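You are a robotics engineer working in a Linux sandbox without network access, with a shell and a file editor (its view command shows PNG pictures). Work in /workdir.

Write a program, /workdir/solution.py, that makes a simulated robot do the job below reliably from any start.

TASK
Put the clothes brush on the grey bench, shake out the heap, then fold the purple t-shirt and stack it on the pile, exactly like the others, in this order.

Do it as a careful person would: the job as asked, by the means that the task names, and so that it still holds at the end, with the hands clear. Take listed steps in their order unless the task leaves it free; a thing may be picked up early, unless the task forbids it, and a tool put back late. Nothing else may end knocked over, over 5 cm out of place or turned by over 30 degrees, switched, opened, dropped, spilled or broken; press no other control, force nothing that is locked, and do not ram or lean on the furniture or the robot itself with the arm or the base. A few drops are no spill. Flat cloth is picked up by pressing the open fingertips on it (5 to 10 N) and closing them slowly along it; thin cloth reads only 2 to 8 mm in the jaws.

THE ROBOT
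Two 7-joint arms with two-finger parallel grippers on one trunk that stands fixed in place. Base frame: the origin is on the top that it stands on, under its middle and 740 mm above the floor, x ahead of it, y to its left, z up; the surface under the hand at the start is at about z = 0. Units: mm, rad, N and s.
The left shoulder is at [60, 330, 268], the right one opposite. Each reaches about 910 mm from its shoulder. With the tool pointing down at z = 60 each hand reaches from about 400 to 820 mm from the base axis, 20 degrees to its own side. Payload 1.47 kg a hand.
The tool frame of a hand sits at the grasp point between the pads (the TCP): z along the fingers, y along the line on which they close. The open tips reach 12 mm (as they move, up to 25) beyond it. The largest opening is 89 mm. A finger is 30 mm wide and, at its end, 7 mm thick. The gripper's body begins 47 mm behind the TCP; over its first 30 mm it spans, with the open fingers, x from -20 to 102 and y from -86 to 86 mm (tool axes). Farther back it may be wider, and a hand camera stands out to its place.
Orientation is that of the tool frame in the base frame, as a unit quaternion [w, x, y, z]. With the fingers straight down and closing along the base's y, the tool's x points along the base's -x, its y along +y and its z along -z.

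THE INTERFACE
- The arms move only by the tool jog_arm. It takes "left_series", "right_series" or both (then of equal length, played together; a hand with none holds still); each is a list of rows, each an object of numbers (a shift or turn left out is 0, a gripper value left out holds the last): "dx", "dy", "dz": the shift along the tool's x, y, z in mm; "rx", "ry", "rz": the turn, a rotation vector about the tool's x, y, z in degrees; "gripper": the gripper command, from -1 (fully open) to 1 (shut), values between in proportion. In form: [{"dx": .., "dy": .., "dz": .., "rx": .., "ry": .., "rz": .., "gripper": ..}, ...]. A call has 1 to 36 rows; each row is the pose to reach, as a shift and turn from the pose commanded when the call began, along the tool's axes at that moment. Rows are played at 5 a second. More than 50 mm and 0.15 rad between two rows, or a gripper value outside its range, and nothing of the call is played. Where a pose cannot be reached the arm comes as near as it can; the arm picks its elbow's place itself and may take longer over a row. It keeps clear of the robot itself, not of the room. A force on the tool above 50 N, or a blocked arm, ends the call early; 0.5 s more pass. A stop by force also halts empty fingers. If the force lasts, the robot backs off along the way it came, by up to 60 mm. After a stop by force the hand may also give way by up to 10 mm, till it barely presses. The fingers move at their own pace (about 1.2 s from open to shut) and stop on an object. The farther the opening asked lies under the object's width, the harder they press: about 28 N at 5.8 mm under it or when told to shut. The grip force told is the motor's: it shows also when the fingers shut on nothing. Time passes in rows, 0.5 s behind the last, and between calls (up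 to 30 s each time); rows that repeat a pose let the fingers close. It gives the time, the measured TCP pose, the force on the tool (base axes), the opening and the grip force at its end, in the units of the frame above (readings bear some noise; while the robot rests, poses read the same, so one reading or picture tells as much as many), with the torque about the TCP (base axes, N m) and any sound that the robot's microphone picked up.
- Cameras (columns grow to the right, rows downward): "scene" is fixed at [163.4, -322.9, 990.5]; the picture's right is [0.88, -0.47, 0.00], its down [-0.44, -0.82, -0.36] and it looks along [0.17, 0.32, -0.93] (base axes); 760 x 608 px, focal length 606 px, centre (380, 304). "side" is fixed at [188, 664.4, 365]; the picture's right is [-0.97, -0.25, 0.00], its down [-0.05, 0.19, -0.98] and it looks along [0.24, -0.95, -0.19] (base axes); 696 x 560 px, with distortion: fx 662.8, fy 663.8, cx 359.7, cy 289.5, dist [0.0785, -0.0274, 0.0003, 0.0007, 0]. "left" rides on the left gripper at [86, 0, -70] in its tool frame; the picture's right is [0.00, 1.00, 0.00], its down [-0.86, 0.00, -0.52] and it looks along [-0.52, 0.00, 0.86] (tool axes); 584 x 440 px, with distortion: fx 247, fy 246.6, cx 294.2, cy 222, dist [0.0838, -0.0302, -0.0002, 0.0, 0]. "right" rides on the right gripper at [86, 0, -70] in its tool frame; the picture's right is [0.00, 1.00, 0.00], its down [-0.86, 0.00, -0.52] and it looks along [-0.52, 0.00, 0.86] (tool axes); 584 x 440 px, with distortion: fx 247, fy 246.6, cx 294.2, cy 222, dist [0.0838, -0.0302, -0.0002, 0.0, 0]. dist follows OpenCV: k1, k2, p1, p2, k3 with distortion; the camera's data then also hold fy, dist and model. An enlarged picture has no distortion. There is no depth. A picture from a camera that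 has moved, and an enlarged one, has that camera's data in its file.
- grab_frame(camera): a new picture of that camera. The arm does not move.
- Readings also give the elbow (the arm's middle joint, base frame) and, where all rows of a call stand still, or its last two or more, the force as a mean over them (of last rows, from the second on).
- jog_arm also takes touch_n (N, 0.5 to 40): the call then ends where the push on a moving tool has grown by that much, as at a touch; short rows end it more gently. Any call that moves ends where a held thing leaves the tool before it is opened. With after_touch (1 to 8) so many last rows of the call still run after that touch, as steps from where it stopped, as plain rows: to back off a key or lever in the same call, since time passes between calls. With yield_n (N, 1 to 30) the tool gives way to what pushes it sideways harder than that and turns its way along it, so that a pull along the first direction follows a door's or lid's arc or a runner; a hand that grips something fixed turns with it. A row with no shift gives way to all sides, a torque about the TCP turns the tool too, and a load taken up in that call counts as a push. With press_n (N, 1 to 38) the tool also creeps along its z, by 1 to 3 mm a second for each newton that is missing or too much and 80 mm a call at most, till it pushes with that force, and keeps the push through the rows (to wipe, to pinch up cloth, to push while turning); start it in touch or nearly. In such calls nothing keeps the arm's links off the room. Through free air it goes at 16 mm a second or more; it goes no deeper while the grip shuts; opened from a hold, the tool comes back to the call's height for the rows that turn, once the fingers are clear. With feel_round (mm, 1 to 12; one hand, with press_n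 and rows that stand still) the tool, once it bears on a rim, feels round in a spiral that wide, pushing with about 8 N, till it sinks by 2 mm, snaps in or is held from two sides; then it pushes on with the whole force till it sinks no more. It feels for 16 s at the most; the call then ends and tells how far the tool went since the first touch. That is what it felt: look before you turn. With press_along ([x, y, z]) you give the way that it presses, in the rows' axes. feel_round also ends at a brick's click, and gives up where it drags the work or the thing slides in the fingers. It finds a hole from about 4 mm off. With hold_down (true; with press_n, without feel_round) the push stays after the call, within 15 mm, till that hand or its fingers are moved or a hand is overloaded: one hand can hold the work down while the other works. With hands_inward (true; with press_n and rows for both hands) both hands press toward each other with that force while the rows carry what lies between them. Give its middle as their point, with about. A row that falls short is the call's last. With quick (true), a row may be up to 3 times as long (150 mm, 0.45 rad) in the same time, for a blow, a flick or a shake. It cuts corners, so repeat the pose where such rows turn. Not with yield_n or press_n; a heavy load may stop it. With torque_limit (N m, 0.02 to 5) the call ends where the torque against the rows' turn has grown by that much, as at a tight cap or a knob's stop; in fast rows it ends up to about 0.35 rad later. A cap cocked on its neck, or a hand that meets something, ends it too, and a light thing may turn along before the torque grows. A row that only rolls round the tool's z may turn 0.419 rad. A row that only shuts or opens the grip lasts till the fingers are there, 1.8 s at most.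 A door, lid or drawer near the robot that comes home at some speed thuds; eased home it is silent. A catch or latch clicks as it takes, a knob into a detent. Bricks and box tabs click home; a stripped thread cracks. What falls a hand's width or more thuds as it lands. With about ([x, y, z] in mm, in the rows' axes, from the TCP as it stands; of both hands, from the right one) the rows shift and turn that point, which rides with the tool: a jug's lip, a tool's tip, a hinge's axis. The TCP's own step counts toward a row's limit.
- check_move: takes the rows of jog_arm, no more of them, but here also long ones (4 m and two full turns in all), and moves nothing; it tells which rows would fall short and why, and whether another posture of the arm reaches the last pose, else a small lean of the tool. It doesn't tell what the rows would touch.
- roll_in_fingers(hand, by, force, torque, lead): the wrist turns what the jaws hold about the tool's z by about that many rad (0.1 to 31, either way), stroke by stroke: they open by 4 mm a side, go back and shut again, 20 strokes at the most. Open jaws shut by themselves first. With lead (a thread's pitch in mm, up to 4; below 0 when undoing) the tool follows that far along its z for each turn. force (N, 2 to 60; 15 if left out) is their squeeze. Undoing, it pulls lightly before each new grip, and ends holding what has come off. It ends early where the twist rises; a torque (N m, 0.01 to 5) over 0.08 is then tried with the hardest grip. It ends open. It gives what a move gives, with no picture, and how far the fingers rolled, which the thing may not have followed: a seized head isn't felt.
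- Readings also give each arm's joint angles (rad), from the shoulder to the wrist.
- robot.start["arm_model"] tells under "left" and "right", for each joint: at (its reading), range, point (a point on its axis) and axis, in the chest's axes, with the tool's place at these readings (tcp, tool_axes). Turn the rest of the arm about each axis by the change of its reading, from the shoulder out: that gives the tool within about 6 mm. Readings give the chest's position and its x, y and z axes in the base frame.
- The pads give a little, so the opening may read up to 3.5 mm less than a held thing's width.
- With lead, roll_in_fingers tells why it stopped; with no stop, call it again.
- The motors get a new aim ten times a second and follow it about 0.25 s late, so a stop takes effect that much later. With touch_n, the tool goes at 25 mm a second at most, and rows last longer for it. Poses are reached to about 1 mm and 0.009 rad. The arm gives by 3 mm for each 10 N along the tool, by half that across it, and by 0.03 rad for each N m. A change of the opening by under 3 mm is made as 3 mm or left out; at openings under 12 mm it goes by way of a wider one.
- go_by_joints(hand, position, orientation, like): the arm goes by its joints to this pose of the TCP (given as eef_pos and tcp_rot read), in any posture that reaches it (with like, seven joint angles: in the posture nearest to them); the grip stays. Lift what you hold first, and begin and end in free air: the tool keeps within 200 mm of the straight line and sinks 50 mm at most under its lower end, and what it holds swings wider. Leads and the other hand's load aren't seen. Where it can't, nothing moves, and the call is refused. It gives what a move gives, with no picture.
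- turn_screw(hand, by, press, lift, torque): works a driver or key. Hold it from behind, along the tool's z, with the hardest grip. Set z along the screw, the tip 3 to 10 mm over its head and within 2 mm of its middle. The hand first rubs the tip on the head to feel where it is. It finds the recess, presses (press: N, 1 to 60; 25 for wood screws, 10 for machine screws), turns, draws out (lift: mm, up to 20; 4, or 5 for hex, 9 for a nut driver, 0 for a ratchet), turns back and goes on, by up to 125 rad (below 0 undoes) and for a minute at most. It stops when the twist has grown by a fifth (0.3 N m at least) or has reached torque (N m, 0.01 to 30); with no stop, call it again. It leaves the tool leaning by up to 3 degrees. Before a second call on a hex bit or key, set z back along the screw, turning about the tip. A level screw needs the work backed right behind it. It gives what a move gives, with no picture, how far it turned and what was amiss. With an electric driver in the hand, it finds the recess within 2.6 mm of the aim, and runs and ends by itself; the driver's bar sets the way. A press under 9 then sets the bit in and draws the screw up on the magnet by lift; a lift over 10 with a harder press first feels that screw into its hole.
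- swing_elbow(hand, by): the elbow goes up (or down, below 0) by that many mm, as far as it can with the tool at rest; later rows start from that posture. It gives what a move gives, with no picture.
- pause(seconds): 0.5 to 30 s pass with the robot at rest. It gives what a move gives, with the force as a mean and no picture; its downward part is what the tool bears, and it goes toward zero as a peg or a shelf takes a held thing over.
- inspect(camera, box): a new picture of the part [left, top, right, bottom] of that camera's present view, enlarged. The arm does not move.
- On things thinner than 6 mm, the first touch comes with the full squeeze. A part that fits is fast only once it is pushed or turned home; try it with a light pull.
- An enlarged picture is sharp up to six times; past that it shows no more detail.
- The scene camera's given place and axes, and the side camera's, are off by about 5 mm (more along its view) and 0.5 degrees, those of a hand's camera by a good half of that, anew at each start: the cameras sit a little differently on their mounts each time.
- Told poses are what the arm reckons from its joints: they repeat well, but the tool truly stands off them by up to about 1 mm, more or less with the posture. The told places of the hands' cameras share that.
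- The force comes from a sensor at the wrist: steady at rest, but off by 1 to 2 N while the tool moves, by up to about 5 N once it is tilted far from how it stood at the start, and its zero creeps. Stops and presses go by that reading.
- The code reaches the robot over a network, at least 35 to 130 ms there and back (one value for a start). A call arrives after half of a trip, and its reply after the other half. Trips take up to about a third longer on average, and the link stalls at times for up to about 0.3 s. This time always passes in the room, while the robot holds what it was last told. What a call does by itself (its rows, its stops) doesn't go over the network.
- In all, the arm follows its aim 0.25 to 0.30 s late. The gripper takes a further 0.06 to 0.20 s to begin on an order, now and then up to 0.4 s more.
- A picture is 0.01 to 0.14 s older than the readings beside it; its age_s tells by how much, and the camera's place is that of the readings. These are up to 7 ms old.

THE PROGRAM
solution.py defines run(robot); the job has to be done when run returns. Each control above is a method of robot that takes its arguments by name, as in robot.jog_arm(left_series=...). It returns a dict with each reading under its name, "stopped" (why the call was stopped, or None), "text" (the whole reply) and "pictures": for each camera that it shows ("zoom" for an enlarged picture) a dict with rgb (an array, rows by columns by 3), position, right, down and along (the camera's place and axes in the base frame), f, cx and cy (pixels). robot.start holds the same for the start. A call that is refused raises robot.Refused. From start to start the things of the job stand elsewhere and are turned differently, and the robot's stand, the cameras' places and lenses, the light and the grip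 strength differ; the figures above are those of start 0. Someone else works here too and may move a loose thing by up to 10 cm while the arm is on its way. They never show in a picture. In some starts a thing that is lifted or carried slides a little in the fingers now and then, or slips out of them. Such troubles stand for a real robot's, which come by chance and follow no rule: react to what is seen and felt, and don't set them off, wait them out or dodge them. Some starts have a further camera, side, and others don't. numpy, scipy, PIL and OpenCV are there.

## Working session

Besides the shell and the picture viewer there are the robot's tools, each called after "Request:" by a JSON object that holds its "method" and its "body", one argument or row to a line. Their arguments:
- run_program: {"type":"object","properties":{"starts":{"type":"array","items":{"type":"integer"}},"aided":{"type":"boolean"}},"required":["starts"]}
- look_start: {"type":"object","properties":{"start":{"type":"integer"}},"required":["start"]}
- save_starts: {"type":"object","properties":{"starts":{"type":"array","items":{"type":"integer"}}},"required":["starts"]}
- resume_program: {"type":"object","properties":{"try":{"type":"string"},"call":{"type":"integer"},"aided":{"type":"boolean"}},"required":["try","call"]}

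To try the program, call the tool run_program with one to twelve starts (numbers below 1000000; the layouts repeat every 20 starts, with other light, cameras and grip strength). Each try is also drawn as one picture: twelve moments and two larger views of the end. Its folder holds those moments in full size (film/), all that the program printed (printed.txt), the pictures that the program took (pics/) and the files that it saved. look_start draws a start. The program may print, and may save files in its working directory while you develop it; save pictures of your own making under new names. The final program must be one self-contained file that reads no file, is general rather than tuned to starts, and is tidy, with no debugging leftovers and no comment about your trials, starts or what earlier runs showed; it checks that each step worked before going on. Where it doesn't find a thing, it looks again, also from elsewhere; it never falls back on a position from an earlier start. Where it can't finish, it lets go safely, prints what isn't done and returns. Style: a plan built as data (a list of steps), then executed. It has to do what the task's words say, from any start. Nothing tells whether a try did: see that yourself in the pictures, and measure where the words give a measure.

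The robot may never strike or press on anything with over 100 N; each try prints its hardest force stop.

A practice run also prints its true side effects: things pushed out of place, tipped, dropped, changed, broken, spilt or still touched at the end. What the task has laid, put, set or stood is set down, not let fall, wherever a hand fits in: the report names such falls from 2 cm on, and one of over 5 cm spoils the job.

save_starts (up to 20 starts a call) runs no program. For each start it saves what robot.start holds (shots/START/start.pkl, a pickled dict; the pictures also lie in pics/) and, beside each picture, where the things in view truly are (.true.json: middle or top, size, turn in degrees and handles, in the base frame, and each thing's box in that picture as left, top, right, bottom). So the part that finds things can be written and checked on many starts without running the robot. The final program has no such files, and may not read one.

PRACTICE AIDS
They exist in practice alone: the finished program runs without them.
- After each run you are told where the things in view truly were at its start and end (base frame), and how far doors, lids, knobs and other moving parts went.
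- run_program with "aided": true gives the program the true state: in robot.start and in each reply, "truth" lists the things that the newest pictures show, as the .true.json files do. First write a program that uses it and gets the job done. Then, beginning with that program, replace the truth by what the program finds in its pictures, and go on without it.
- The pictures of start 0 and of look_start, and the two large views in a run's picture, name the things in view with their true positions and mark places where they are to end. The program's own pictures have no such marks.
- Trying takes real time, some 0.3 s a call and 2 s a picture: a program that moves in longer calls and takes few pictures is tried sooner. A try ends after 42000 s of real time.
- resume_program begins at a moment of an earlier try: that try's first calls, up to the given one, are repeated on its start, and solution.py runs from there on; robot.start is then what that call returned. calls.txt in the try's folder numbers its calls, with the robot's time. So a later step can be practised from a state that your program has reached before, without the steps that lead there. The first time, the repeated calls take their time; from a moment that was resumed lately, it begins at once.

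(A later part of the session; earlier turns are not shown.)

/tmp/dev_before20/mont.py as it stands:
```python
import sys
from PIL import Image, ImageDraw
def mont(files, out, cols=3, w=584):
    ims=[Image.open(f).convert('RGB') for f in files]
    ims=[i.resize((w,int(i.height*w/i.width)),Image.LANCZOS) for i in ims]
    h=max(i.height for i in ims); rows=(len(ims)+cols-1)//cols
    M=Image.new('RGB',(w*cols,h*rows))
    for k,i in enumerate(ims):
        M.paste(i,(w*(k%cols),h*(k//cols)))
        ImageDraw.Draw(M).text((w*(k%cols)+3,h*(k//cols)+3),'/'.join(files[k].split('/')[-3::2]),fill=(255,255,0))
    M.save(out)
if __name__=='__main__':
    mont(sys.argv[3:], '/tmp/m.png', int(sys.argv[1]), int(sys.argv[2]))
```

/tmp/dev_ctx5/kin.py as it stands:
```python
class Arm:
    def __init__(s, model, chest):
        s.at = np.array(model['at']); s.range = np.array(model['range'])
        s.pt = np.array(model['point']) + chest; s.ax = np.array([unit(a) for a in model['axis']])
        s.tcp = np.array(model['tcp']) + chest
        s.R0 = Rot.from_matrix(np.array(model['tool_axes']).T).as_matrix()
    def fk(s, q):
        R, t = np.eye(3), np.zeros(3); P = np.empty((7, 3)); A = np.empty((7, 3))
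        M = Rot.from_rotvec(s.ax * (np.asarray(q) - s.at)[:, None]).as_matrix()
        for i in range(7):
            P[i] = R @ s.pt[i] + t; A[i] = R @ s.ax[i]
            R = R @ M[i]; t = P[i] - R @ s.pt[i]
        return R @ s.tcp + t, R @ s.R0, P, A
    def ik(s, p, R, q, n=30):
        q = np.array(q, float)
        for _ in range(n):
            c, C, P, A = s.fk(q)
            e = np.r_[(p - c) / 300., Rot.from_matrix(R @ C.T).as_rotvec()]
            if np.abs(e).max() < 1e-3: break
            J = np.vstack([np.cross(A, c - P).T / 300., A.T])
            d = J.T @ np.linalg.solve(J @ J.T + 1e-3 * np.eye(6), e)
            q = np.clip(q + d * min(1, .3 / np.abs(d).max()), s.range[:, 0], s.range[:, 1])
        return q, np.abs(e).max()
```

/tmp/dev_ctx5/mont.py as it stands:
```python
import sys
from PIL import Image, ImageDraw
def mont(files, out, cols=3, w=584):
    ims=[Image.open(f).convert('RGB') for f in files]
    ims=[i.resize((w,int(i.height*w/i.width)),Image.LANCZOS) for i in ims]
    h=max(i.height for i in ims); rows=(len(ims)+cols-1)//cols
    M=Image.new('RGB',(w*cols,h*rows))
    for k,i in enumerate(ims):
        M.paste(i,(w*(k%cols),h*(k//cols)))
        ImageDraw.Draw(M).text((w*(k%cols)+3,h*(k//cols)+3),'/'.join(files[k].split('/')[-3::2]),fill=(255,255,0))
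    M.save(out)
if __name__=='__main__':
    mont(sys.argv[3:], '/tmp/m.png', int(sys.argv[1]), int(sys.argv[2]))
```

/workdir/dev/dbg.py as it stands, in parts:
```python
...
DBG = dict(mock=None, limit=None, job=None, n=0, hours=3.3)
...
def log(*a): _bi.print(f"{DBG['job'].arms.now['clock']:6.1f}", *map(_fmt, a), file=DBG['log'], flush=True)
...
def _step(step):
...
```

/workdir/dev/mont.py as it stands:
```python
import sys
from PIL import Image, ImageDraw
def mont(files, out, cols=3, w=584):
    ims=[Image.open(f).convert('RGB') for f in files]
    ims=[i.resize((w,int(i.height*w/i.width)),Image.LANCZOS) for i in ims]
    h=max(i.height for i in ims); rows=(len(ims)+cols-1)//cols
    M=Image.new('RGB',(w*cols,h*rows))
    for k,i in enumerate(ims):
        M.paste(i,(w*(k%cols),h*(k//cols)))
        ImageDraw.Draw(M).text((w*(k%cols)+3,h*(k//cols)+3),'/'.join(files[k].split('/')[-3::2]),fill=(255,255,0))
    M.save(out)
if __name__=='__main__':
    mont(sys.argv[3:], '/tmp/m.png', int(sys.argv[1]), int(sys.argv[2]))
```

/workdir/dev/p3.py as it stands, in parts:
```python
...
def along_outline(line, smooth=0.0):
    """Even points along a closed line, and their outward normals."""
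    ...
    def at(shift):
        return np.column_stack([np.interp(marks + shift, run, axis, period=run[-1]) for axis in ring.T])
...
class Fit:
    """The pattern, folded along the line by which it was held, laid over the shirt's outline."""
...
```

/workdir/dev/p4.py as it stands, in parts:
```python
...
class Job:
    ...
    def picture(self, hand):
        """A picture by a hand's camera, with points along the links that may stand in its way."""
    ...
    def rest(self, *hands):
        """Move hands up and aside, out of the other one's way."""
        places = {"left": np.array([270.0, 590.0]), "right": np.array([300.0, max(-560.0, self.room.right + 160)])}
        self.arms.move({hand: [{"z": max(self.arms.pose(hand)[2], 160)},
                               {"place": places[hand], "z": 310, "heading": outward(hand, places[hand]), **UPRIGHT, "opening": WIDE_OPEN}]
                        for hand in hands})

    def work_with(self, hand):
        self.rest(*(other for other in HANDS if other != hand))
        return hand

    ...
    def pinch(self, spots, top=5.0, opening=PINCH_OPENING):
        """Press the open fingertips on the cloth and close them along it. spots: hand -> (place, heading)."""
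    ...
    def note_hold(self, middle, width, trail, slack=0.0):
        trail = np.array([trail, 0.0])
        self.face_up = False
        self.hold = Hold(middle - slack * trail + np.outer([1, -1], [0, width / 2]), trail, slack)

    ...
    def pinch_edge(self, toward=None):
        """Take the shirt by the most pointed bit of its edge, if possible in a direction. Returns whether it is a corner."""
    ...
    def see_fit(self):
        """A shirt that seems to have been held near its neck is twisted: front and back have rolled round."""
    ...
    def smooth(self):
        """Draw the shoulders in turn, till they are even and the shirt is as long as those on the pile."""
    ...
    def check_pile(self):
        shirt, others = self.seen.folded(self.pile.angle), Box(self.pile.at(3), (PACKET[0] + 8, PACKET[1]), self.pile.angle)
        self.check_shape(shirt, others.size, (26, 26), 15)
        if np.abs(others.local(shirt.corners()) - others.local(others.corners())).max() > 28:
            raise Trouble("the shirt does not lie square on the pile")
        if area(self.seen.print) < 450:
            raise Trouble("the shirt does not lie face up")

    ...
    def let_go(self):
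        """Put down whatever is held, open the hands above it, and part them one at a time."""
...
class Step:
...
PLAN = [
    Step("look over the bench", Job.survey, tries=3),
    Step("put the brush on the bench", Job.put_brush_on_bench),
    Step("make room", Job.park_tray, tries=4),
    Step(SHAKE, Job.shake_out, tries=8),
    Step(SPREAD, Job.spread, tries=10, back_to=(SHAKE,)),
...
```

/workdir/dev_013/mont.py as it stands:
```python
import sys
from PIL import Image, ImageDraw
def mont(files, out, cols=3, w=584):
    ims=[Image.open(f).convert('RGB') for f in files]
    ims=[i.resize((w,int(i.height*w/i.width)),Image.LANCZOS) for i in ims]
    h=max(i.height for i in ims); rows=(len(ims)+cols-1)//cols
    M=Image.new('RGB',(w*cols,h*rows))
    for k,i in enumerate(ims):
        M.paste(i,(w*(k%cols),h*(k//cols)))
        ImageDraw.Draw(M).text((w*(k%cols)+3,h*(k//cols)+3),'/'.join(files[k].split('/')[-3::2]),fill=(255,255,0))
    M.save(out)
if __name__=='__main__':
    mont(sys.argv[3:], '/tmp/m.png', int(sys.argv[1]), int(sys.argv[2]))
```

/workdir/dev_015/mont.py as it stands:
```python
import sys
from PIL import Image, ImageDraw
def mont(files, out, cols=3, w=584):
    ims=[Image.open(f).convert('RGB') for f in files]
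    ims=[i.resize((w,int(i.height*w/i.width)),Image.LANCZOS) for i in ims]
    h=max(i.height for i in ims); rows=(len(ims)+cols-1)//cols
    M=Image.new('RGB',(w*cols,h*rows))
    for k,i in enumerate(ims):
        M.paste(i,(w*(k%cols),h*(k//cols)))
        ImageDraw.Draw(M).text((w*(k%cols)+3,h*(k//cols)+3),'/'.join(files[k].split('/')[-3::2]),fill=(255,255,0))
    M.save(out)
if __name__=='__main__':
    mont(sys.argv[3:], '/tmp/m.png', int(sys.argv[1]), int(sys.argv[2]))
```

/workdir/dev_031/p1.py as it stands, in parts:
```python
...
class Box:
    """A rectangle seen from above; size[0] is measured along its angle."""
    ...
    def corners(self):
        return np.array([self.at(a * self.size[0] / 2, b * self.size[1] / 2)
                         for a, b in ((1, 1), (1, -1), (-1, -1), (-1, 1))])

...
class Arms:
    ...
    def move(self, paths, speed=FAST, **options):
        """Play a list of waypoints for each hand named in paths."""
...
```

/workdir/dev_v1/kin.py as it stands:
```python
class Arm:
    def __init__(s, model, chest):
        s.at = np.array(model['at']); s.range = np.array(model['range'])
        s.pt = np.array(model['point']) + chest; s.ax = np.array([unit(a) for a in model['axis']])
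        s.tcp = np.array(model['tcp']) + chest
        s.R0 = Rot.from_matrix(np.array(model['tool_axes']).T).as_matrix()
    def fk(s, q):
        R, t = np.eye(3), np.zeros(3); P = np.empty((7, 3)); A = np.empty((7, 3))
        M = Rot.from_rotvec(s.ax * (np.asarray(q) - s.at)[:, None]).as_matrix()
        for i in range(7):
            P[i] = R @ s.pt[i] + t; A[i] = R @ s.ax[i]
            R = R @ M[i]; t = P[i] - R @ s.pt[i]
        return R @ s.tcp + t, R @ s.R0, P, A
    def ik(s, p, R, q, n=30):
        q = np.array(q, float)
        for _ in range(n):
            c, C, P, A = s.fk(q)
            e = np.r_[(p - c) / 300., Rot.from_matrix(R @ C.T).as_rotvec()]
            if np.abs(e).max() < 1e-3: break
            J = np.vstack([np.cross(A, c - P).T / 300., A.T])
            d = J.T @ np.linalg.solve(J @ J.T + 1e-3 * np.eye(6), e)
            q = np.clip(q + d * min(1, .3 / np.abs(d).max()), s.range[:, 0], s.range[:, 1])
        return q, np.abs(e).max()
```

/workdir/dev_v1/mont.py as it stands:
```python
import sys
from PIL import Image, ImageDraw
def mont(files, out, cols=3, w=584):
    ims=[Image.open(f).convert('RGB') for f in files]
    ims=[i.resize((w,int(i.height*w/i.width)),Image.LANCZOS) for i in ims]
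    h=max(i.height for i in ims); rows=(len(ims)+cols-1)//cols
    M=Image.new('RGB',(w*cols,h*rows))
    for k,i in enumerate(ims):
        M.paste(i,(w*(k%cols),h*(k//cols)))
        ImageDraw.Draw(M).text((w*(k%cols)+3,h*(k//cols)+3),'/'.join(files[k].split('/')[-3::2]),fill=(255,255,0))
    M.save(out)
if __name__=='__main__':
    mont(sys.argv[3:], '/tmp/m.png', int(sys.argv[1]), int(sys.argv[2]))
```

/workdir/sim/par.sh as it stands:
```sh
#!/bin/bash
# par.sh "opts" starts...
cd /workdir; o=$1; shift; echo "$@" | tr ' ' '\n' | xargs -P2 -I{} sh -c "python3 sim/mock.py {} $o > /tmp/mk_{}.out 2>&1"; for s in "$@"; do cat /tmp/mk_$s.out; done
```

View /workdir/runs/026_start81/film.png

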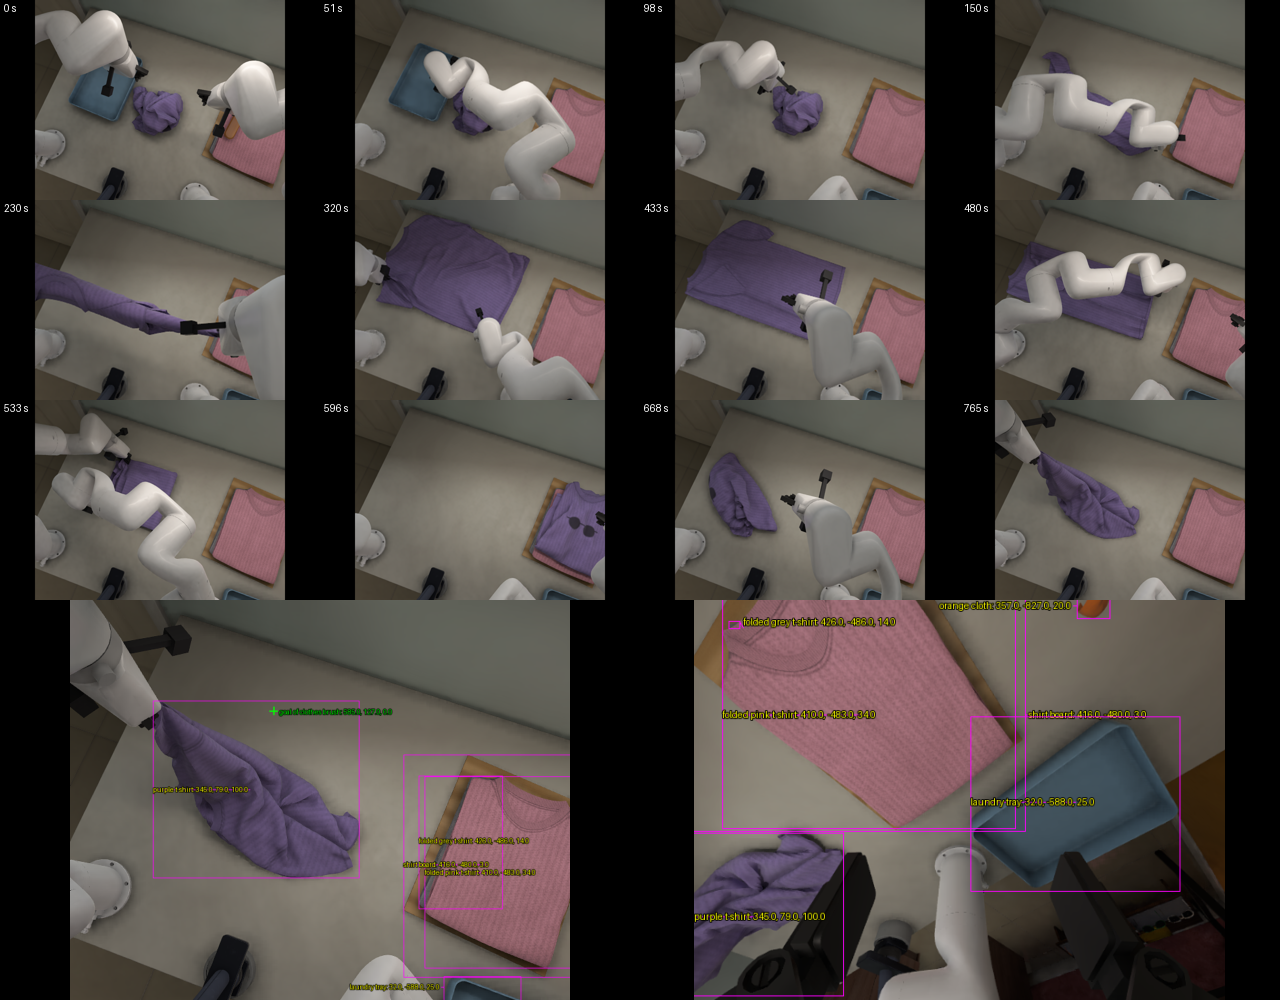

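```bash
cd /workdir; ls runs | grep -E 'start(1|21|41|61|81)$'; for r in 006_start1 023_start1 023_start21 023_start61 024_start1 024_start21 024_start61; do echo "== $r"; wc -l < runs/$r/calls.txt; tail -1 runs/$r/calls.txt | cut -c1-150; head -c 600 runs/$r/printed.txt; done; cat runs/006_start1/calls.txt | cut -c1-110 | head -60; cat dev/e12.py | cut -c1-260 | head -50
```

```text
006_start1
009_start1
010_start1
012_start1
013_start21
014_start1
016_start1
017_start61
023_start1
023_start21
023_start61
024_start1
024_start21
024_start61
026_start81
== 006_start1
67
67 131.9 s grab_frame
Traceback (most recent call last):
  File "solution.py", line 172, in run
    tip, into = tip_of(pts, [0, -1]); L = np.linalg.norm(tip - b.pos('left')[:2]) + 540; log('rope', L, tip)
                ~~~~~~^^^^^^^^^^^^^^
  File "solution.py", line 85, in tip_of
    d = unit(d); s = pts @ d; tip = pts[s > s.max() - 4].mean(0)
                                            ~~~~~^^
1
1 30.6 s pause
== 023_start21
34
34 56.7 s jog_arm
[]
[]
[]
[]
[]
[]
[]
[]
== 023_start61
53
53 115.9 s grab_frame
== 024_start1
16
16 488.9 s pause
== 024_start21
23
23 49.5 s grab_frame
[]
[]
[]
[]
[]
[]
== 024_start61
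13
13 35.5 s jog_arm
1 3.6 s go_by_joints
2 7.1 s go_by_joints
3 8.6 s jog_arm
4 8.7 s grab_frame
5 8.7 s grab_frame
6 10.1 s jog_arm
7 11.7 s jog_arm
8 13.9 s jog_arm
9 14.9 s jog_arm
10 17.7 s jog_arm
11 19.3 s jog_arm
12 20.7 s jog_arm
13 22.1 s jog_arm
14 24.6 s jog_arm
15 29.7 s jog_arm
16 31.7 s jog_arm
17 33.3 s jog_arm
18 35.3 s jog_arm
19 40.1 s jog_arm
20 41.7 s jog_arm
21 43.6 s jog_arm
22 45.8 s jog_arm
23 47.2 s jog_arm
24 50.0 s jog_arm
25 51.7 s jog_arm
26 53.7 s jog_arm
27 67.7 s jog_arm
28 69.1 s jog_arm
29 71.3 s jog_arm
30 73.7 s jog_arm
31 73.7 s grab_frame
32 78.2 s jog_arm
33 79.9 s jog_arm
34 82.0 s jog_arm
35 82.0 s grab_frame
36 83.4 s jog_arm
37 83.5 s grab_frame
38 84.7 s jog_arm
39 85.9 s jog_arm
40 90.7 s jog_arm
41 91.9 s jog_arm
42 93.6 s jog_arm
43 96.0 s jog_arm
44 97.8 s jog_arm
45 97.8 s grab_frame
46 101.6 s jog_arm
47 103.0 s jog_arm
48 103.1 s grab_frame
49 103.2 s grab_frame
50 104.6 s jog_arm
51 107.4 s jog_arm
52 109.2 s jog_arm
53 110.4 s jog_arm
54 111.8 s jog_arm
55 111.8 s grab_frame
56 113.8 s jog_arm
57 115.0 s jog_arm
58 119.9 s jog_arm
59 121.1 s jog_arm
60 123.5 s jog_arm

def run(robot):
    import os, re
    no = int(re.findall(r'\d+', os.getcwd())[-1]); job = Job(robot)
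    if no == 1:
        for _ in range(16): robot.pause(seconds=30)
        return
    job.survey()
    if no == 61:
        job.rest('right'); job.shake_and_trail(740, 160); job.shake_and_trail(840, 300); return
    ims = []
    for hand, place, heading, tilt in (('left', [260, 200], 0, 85), ('left', [260, -50], 0, 85), ('right', [260, -450], 0, 85), ('right', [260, -650], -20, 85), ('right', [100, -650], -90, 85), ('right', [-100, -650], -140, 85)):
        try:
            job.arms.move({hand: [{'place': place, 'z': 600}, {'z': 900, 'heading': heading, 'tilt': tilt}]}, speed=STEADY)
        except Exception as e: print(e)
        r = robot.grab_frame(camera=hand); ims.append(np.clip(r['pictures'][hand]['rgb'][..., ::-1] * 1.8, 0, 255).astype('u1'))
        print([(t['name'], t.get('centre'), t.get('size')) for t in r.get('truth', []) if 'basket' in t['name']])
    cv2.imwrite('around.png', np.vstack([np.hstack(ims[:3]), np.hstack(ims[3:])]))
```

```bash
cd /workdir; ls runs/023_start21 runs/024_start21 runs/006_start1 runs/006_start1/pics; for r in 009 010 012 014 016; do echo $r; wc -l < runs/${r}_start1/calls.txt; tail -1 runs/${r}_start1/calls.txt; head -3 runs/${r}_start1/calls.txt; done; python dev/mont.py 1 1500 runs/023_start21/around.png runs/024_start21/around.png
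```

```text
runs/006_start1:
calls.txt
film.png
log.txt
printed.txt
solution.py

runs/023_start21:
around.png
calls.txt
film
film.png
pics
printed.txt
solution.py

runs/024_start21:
around.png
calls.txt
film
film.png
pics
printed.txt
solution.py
009
7
7 8.5 s grab_frame
1 3.6 s go_by_joints
2 7.0 s go_by_joints
3 7.1 s grab_frame
010
184
184 424.6 s jog_arm
1 3.5 s go_by_joints
2 7.0 s go_by_joints
3 7.0 s grab_frame
012
125
125 216.5 s jog_arm
1 3.5 s go_by_joints
2 6.9 s go_by_joints
3 7.0 s grab_frame
014
182
182 469.7 s jog_arm
1 3.5 s go_by_joints
2 6.9 s go_by_joints
3 6.9 s grab_frame
016
772
772 1208.0 s jog_arm
1 3.5 s go_by_joints
2 6.9 s go_by_joints
3 7.0 s grab_frame
```

View /tmp/m.png

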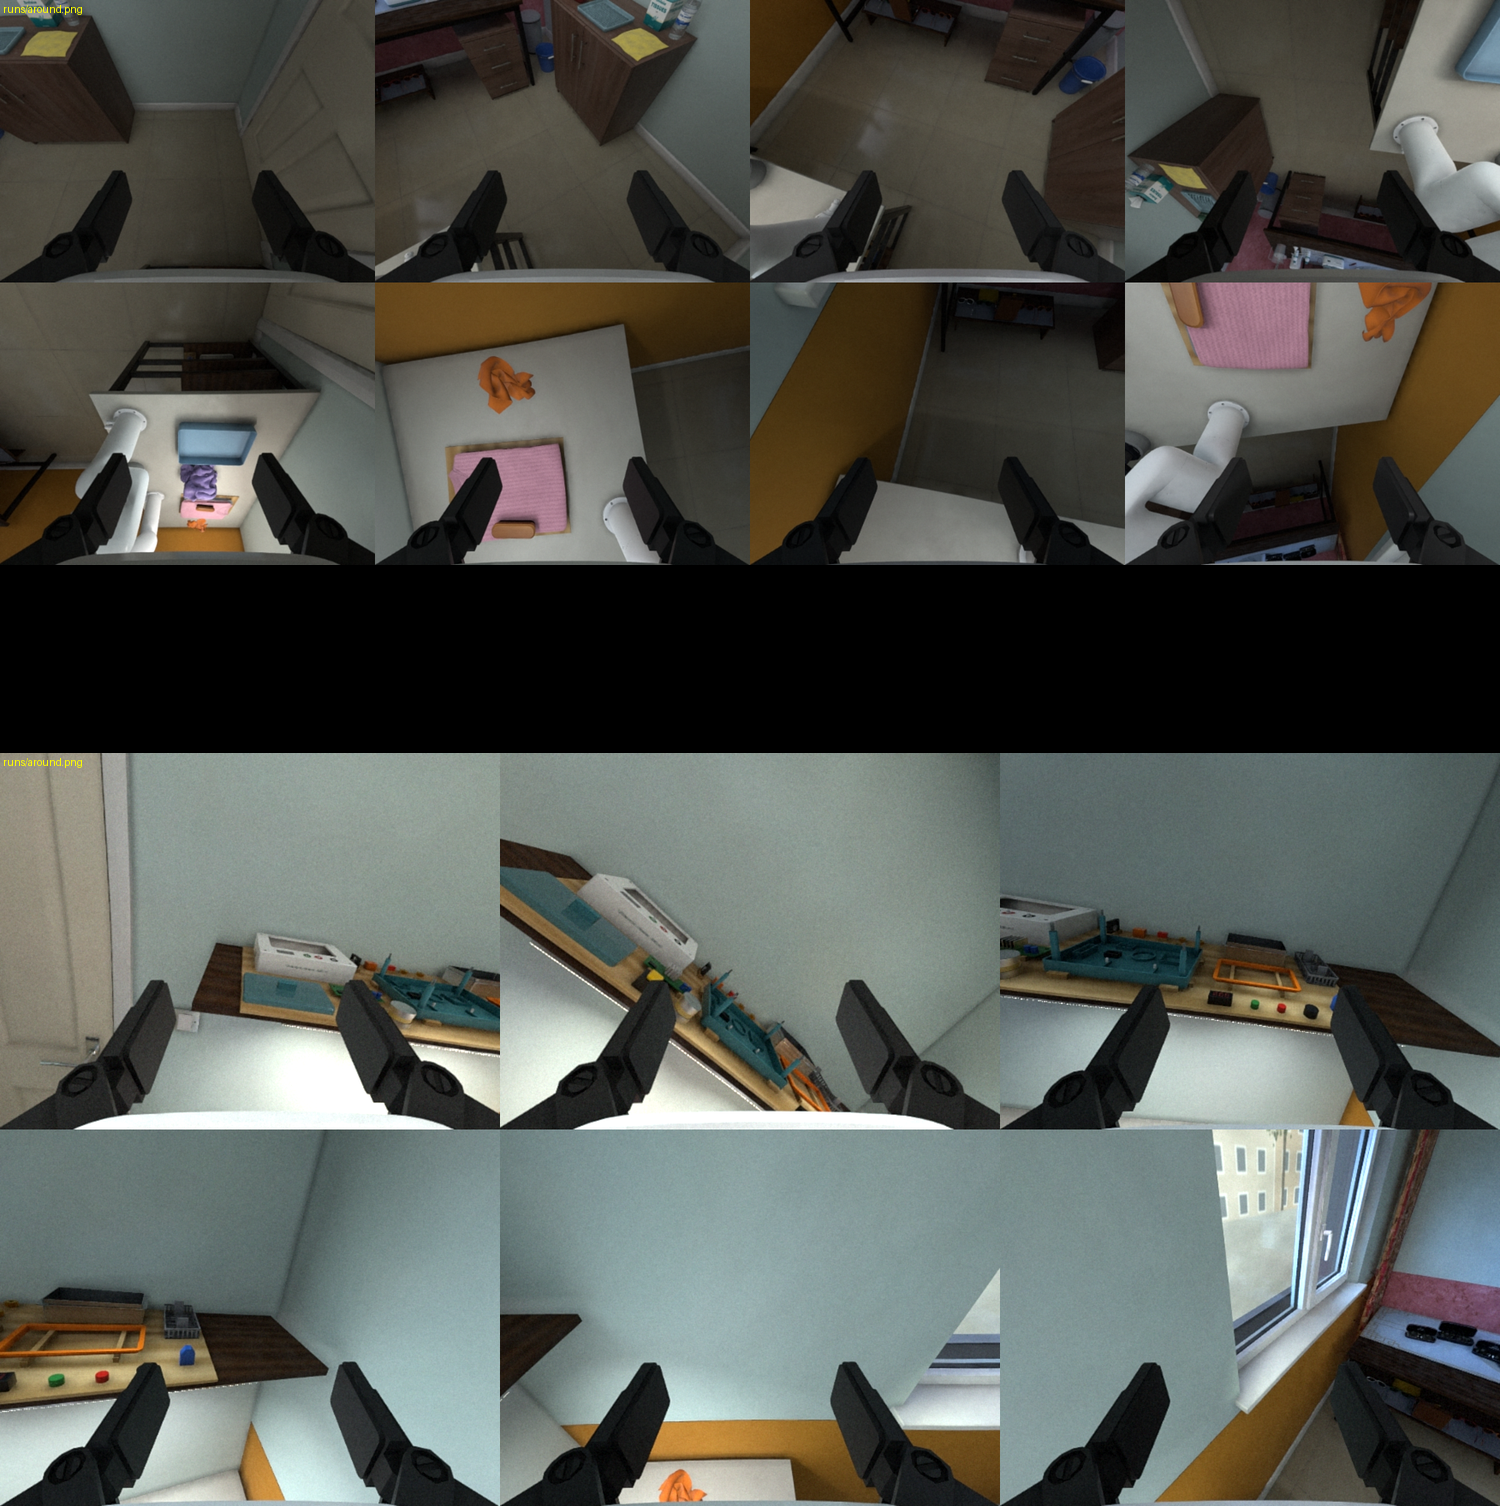

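```bash
cd /workdir; time timeout 280 sim/par.sh "lim=700" 2 5 | cut -c1-400; grep -h '!!!' /tmp/mk/2/log.txt /tmp/mk/5/log.txt | cut -c1-250; grep -h 'dbg error' /tmp/mk/*/log.txt | head -3; grep -A8 -h DRAW /tmp/mk/12/log.txt | cut -c1-150 | head -40
```

```text
 245.5 !!!!! spread the shirt Trouble('no corners of the shirt can be made out that would bring its hem to the right') 
 323.4 !!!!! spread the shirt Trouble('no corners of the shirt can be made out that would bring its hem to the right') 
 428.6 !!!!! spread the shirt Trouble('no corners of the shirt can be made out that would bring its hem to the right') 
 487.6 !!!!! spread the shirt Trouble('no corners of the shirt can be made out that would bring its hem to the right') 
 584.3 !!!!! spread the shirt Trouble('no corners of the shirt can be made out that would bring its hem to the right') 
 686.1 !!!!! spread the shirt Trouble('no corners of the shirt can be made out that would bring its hem to the right') 
 326.5 !!!!! spread the shirt Trouble('no corners of the shirt can be made out that would bring its hem to the right') 
 546.0 !!!!! shake out the heap Trouble('the shirt does not hang loose') 
 326.5 dbg error Traceback (most recent call last):
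 349.5 DRAW draw [155.0, 107.0] 1 28
 349.5 > hover (right, [473.4, -452.8], 26.0, 40) 
 350.3   jog 1 {quick: True}  | r [473, -453, 154, 26, 0] gap 40.0 g0.0 F[0.0, 0.0, 0.0] e[93, -339, 564] q[-0.3, -0.1, 0.0, 0.0, -0.7]
 351.4   jog 2 {}  | r [473, -453, 59, 26, 0] gap 40.0 g0.0 F[0.0, 0.0, 0.0] e[141, -355, 553] q[-0.3, 0.1, 0.0, -0.0, -0.7]
 355.7   jog 11 {press_n: 6}  | r [473, -453, 44, 26, 0] gap 3.6 g0.0 F[0.0, 0.0, 0.0] e[152, -359, 550] q[-0.3, 0.2, 0.0, -0.0, -0.7]
 359.1   jog 13 {}  | r [500, -445, 154, 26, 0] gap 40.0 g0.0 F[0.0, 0.0, 0.0] e[114, -344, 560] q[-0.3, 0.0, 0.0, -0.0, -0.7]
 359.1 > skim ([200, 15], -1) 
 359.1 > hover (right, [409.0, -614.5], -14.0, 56) 
 360.4   jog 3 {quick: True}  | r [409, -614, 154, -14, 0] gap 56.0 g0.0 F[0.0, 0.0, 0.0] e[100, -362, 561] q[-0.5, -0.0, -0.2, -0.0, -0.4]
--
 364.0 DRAW _draw_along [155.0, -77.0] -1 28
 364.0 > hover (right, [484.7, -635.3], 86.0, 30) 
 365.6   jog 5 {quick: True}  | r [485, -635, 154, -94, 0] gap 30.0 g0.0 F[0.0, 0.0, 0.0] e[165, -384, 541] q[-0.3, 0.2, -0.3, 0.1, 1.0]
 366.7   jog 2 {}  | r [485, -635, 59, -94, 0] gap 30.0 g0.0 F[0.0, 0.0, 0.0] e[200, -398, 522] q[-0.4, 0.4, -0.3, 0.2, 0.9]
 370.8   jog 10 {press_n: 6}  | r [485, -635, 44, -94, 0] gap 3.6 g0.0 F[0.0, 0.0, 0.0] e[208, -402, 516] q[-0.4, 0.4, -0.3, 0.2, 0.9]
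 373.8   jog 12 {}  | r [522, -638, 154, -94, 0] gap 30.0 g0.0 F[0.0, 0.0, 0.0] e[192, -392, 527] q[-0.3, 0.3, -0.3, 0.1, 1.0]
 374.9   jog 2 {quick: True}  | l [270, 590, 310, 51, 0] gap 89.0 g0.0 F[0.0, 0.0, 0.0] e[2, 259, 551] q[-0.9, -0.5, 0.0, 0.0, -0.0]
 376.7   jog 6 {quick: True}  | r [312, -559, 370, -42, 22] gap 89.0 g0.0 F[0.0, 0.0, 0.0] e[-118, -289, 503] q[-0.3, -0.8, -0.3, -0.3, 0.3]
 378.7 UNWIND right (-0.7, -0.8, 0.0, 2.4, -0.0, 1.2, 0.0)
--
 384.3 DRAW draw [120.0, 77.0] 1 28
 384.3 > hover (right, [441.7, -486.3], 26.0, 40) 
 385.1   jog 1 {quick: True}  | r [442, -486, 154, 26, 0] gap 40.0 g0.0 F[0.0, 0.0, 0.0] e[74, -340, 565] q[-0.3, -0.1, -0.1, -0.0, -0.8]
 386.2   jog 2 {}  | r [442, -486, 59, 26, 0] gap 40.0 g0.0 F[0.0, 0.0, 0.0] e[125, -355, 558] q[-0.3, 0.1, -0.1, 0.0, -0.8]
 390.5   jog 11 {press_n: 6}  | r [442, -486, 44, 26, 0] gap 3.6 g0.0 F[0.0, 0.0, 0.0] e[137, -358, 554] q[-0.3, 0.1, -0.1, 0.0, -0.9]
 393.9   jog 13 {}  | r [469, -479, 154, 26, 0] gap 40.0 g0.0 F[0.0, 0.0, 0.0] e[94, -344, 563] q[-0.3, -0.0, -0.1, -0.0, -0.8]
 393.9 > skim ([165, -15], -1) 
 393.9 > hover (right, [377.3, -648.0], -14.0, 56) 
 395.2   jog 3 {quick: True}  | r [377, -648, 154, -14, 0] gap 56.0 g0.0 F[0.0, 0.0, 0.0] e[95, -366, 562] q[-0.5, -0.0, -0.3, -0.0, -0.5]
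--
 398.8 DRAW _draw_stroke [120.0, -107.0] -1 28
 398.8 > hover (right, [446.0, -668.3], -14.0, 40) 
 399.6   jog 1 {quick: True}  | r [446, -668, 154, -14, 0] gap 40.0 g0.0 F[0.0, 0.0, 0.0] e[152, -391, 545] q[-0.5, 0.2, -0.3, 0.1, -0.5]
 400.7   jog 2 {}  | r [446, -668, 59, -14, 0] gap 40.0 g0.0 F[0.0, 0.0, 0.0] e[185, -409, 526] q[-0.5, 0.4, -0.3, 0.1, -0.6]
 406.2   jog 18 {press_n: 5}  | r [476, -670, 44, -14, 0] gap 40.0 g0.0 F[0.0, 0.0, 0.0] e[209, -419, 510] q[-0.5, 0.4, -0.2, 0.2, -0.5]
 407.5   jog 3 {}  | r [476, -670, 154, -14, 0] gap 40.0 g0.0 F[0.0, 0.0, 0.0] e[171, -398, 536] q[-0.4, 0.3, -0.3, 0.1, -0.5]
 408.5   jog 2 {quick: True}  | l [270, 590, 310, 51, 0] gap 89.0 g0.0 F[0.0, 0.0, 0.0] e[2, 259, 551] q[-0.9, -0.5, 0.0, 0.0, -0.0]
 410.2   jog 5 {quick: True}  | r [312, -559, 370, -42, 22] gap 89.0 g0.0 F[0.0, 0.0, 0.0] e[-98, -255, 509] q[-0.5, -0.8, -0.2, -0.2, 0.2]
 410.2 > pinch ({right: ([410.5, -476.5], 0)}) {top: 59}
real	4m40.009s
user	0m0.006s
sys	0m0.006s
```

```bash
cd /workdir; pgrep -af mock.py; grep -h -A14 'dbg error' /tmp/mk/5/log.txt | cut -c1-200 | head -24; grep -h FIT /tmp/mk/2/log.txt /tmp/mk/5/log.txt | cut -c1-200; grep -h FIT runs/031_*/log.txt runs/026_*/log.txt | awk '{print $4}' | sort -n | tr '\n' ' '
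```

```text
 326.5 dbg error Traceback (most recent call last):
  File "/workdir/dev/dbg.py", line 21, in new
    try: fn(self, r, *a, **k)
         ~~^^^^^^^^^^^^^^^^^^
  File "/workdir/dev/dbg.py", line 39, in _fit
    for p in to_cells(part.place(SEAM)[f.flat(part) > 0]): im[p[1], p[0]] = c
                                                           ~~^^^^^^^^^^^^
IndexError: index 427 is out of bounds for axis 0 with size 420

 326.5 > best_pair () 
 326.5 !!!!! spread the shirt Trouble('no corners of the shirt can be made out that would bring its hem to the right') 
 328.8   jog 5 {quick: True}  | l [270, 590, 310, 51, 0] gap 89.0 g0.0 F[0.0, 0.0, 0.0] e[43, 232, 549] q[-1.2, -0.5, 0.3, 0.1, -0.2]
 330.6   jog 6 {quick: True}  | r [336, -106, 322, -8, 0] gap 89.0 g0.0 F[0.0, 0.0, 0.0] e[59, -423, 551] q[1.3, -0.5, -0.5, -0.2, 1.0]
 332.6 UNWIND right (0.7, -0.4, 0.0, 2.1, -0.0, 1.4, 0.8)
 333.8   jog 3 {quick: True}  | r [358, -300, 314, -11, 0] gap 89.0 g0.0 F[0.0, 0.0, 0.0] e[-50, -409, 533] q[0.5, -0.6, -0.3, -0.2, 0.5]
 211.2 FIT 10 264.3 held [[183.8, -197.5], [571.9, 259.0]] up False ends None ((hem, 1), (shoulder, 1))
 245.5 FIT 12 -212.6 held [[360.3, -260.6], [192.2, 182.0]] up False ends None ((shoulder, 1), (shoulder, -1))
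 323.4 FIT 17 435.7 held [[422.6, 204.0], [152.3, -324.2]] up False ends None ((shoulder, 1), (shoulder, -1), (sleeve, -1))
 393.5 FIT 20 720.7 held [[163.5, 299.0], [575.1, -193.3]] up False ends None ((hem, -1), (shoulder, 1), (shoulder, -1), (sleeve, 1), (sleeve, -1))
 428.6 FIT 22 300.6 held [[55.1, -175.2], [531.2, -200.5]] up False ends None ((shoulder, 1), (shoulder, -1))
 487.6 FIT 25 413.1 held [[416.3, 179.9], [171.4, -356.4]] up False ends None ((hem, -1), (shoulder, -1), (sleeve, -1))
 555.0 FIT 28 259.1 held [[234.3, 323.4], [408.1, -195.2]] up False ends None ((hem, 1), (shoulder, 1), (sleeve, 1))
 584.3 FIT 30 -473.0 held [[370.1, -250.7], [364.8, 222.7]] up False ends None ((shoulder, -1))
 686.1 FIT 36 350.0 held [[95.0, 233.7], [600.1, -86.7]] up False ends None ((shoulder, 1), (shoulder, -1))
 295.7 FIT 15 314.3 held [[115.8, -203.3], [559.2, 216.7]] up True ends None ((hem, 1), (hem, -1), (shoulder, 1), (shoulder, -1))
-466.8 -395.9 -213.5 -173.2 -45.0 13.5 19.0 64.5 72.1 126.3 132.7 137.7 185.5 186.3 234.7 236.4 239.3 241.3 269.6 270.9 277.6 285.9 295.5 307.3 313.5 326.7 332.3 336.8 342.6 361.6 365.5 369.0 375.9 390.4 400.0 408.5 412.0 412.5 414.8 420.6 420.9 423.2 432.6 457.0 474.2 476.2 486.0 486.7 487.5 491.3 492.3 494.3 494.9 501.2 504.7 510.0 516.0 516.9 519.1 520.1 525.5 527.0 527.9 532.2 542.0 545.4 551.5 564.8 570.3 600.7 605.7 609.3 640.9 643.4 644.5 646.5 649.0 654.6 659.9 664.1 669.7 670.0 675.8 679.0 680.5 686.8 695.4 706.5 707.6 709.1 713.9 724.0 727.5 734.6 735.4 740.2 744.5 745.6 745.6 746.0 747.0 748.4 749.0 750.9 753.9 761.9 771.0 772.4 774.0 776.6 778.5 786.0 787.1 792.2 792.4 796.6 800.2 804.2 804.5 811.9 819.2 820.3 821.1 823.1 825.1 829.5 831.7 831.8 833.5 834.2 835.9 846.8 848.2 854.6 855.6 862.2 872.2 873.6 876.2 878.9 880.6 883.0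 884.0 886.3 892.1 893.7 896.2 902.4 903.0 912.6 914.6 914.9 915.5 921.8 930.2 943.7 948.4 949.2 957.1 965.2 968.4 976.5 979.0 979.5 982.6 989.3 993.8 994.2 995.3 996.3 997.9 1000.4 1002.2 1010.4 1015.1 1018.6 1030.1 1040.5 1051.9 1059.6 1083.6 
```

```bash
cd /workdir; cat > /tmp/e13.py <<'EOF'

import types
def t1(job):
    job.pinch_edge(); job.arms.move({'left': [dict(place=[275, 700], z=580)]}); job.arms.move({'right': [dict(place=[275, 100], z=580, opening=0), {}, {}, {}]})
    job.let_go()
    job.note_hold(np.array([250., 300]), 500, 1)
    best = Fit.best
    def fake(shirt, hold):
        f = best(shirt, hold); f.held[0, 1] = 20; return f
    Fit.best = fake
    try: job.see_fit()
    except Trouble as t: log('!!!!! ok', repr(t), job.corner)
    job.pinch({job.work_with('left'): job.corner}); job.let_go()
    box = Box(job.pile.at(2), (360, 290), job.pile.angle + 1)
    job.seen = types.SimpleNamespace(folded=lambda a: box, edge=along_outline(box.corners())[0], print=np.tile(job.pile.at(-50), (500, 1)))
    job.check_pile()
    job.see_packet = lambda *a, **k: None
    box = Box(job.pile.at(-20), (340, 290), job.pile.angle + 1); job.seen.edge = along_outline(box.corners())[0]
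    job.rest('left'); DBG['pic'] = job.picture('right')
    try: job.smooth()
    except Trouble as t: log('!!!!! ok', repr(t))
_s = Step('t1', t1, tries=1); _step(_s); PLAN[3:16] = [_s]
EOF
time EXTRA=/tmp/e13.py timeout 200 sim/par.sh "lim=700" 4 | cut -c1-300; grep -h -E '!!!|dbg error|DRAW' /tmp/mk/4/log.txt | cut -c1-200; grep -A22 '===== t1' /tmp/mk/4/log.txt | tail -1 >/dev/null; grep -n ' 580,' /tmp/mk/4/log.txt | cut -c1-130
```

```text
4 ['360, 290'] FAIL edges [21, 417, -64, 433] neck [60.0, 299.0] z 1..65 tray 5 awake 65s t 282 pics 19 swings 30 59s {'ARM-bulge R@t1': (-11, 119), 'ARM-off L@t1': (-2, 133)}
 161.3 !!!!! ok Trouble('the shirt lies twisted') ([336.0, 423.5], 34.1)
 185.1 DRAW draw [118.8, 93.6] 1 25.3
 198.4 DRAW _draw_along [118.8, 93.6] 1 25.3
 208.1 DRAW draw [118.8, 93.6] 1 25.3
 218.3 DRAW _draw_stroke [118.8, 93.6] 1 25.3
 227.0 DRAW draw [118.8, 93.6] 1 25.3
 236.4 DRAW _draw_along [118.8, 93.6] 1 25.3
72: 105.7   jog 8 {quick: True}  | l [275, 700, 580, -57, 14] gap 10.4 g28.0 F[0.1, 0.3, -1.1] e[88, 376, 561] q[-0.2, 0.0, -0.8, 
77: 114.2   jog 5 {quick: True}  | r [275, 100, 580, -13, 42] gap 0.0 g0.0 F[0.0, 0.0, 0.0] e[29, -385, 559] q[1.1, -0.4, 0.0, 0.0
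86: 129.0   jog 6 {}  | l [305, 550, 580, -36, 38] gap 10.4 g28.0 F[-0.1, 0.4, -0.8] e[-114, 316, 509] q[-0.1, -0.8, -0.2, -0.4, -
88: 133.5   jog 9 {}  | l [324, 353, 580, -13, 40] gap 10.4 g28.0 F[-0.0, 0.3, -1.2] e[-98, 190, 477] q[-0.7, -1.0, 0.1, 0.4, -0.7
90: 136.7   jog 3 {}  | l [300, 300, 580, -7, 30] gap 10.4 g28.0 F[-0.1, 0.4, -1.2] e[-122, 309, 503] q[-0.1, -0.8, 0.0, 0.1, -0.1
real	1m0.120s
user	0m59.475s
sys	0m0.601s
```

```bash
cd /workdir; bash dev/mk.sh p1.py p2.py p3.py p4.py dbg.py; mkdir -p dev_032; cp dev/p[1-4].py dev/dbg.py dev_032/; pgrep -af mock.py; df -h /workdir | tail -1
```

```text
/dev/vda        252G  4.7G   77G   6% /
```

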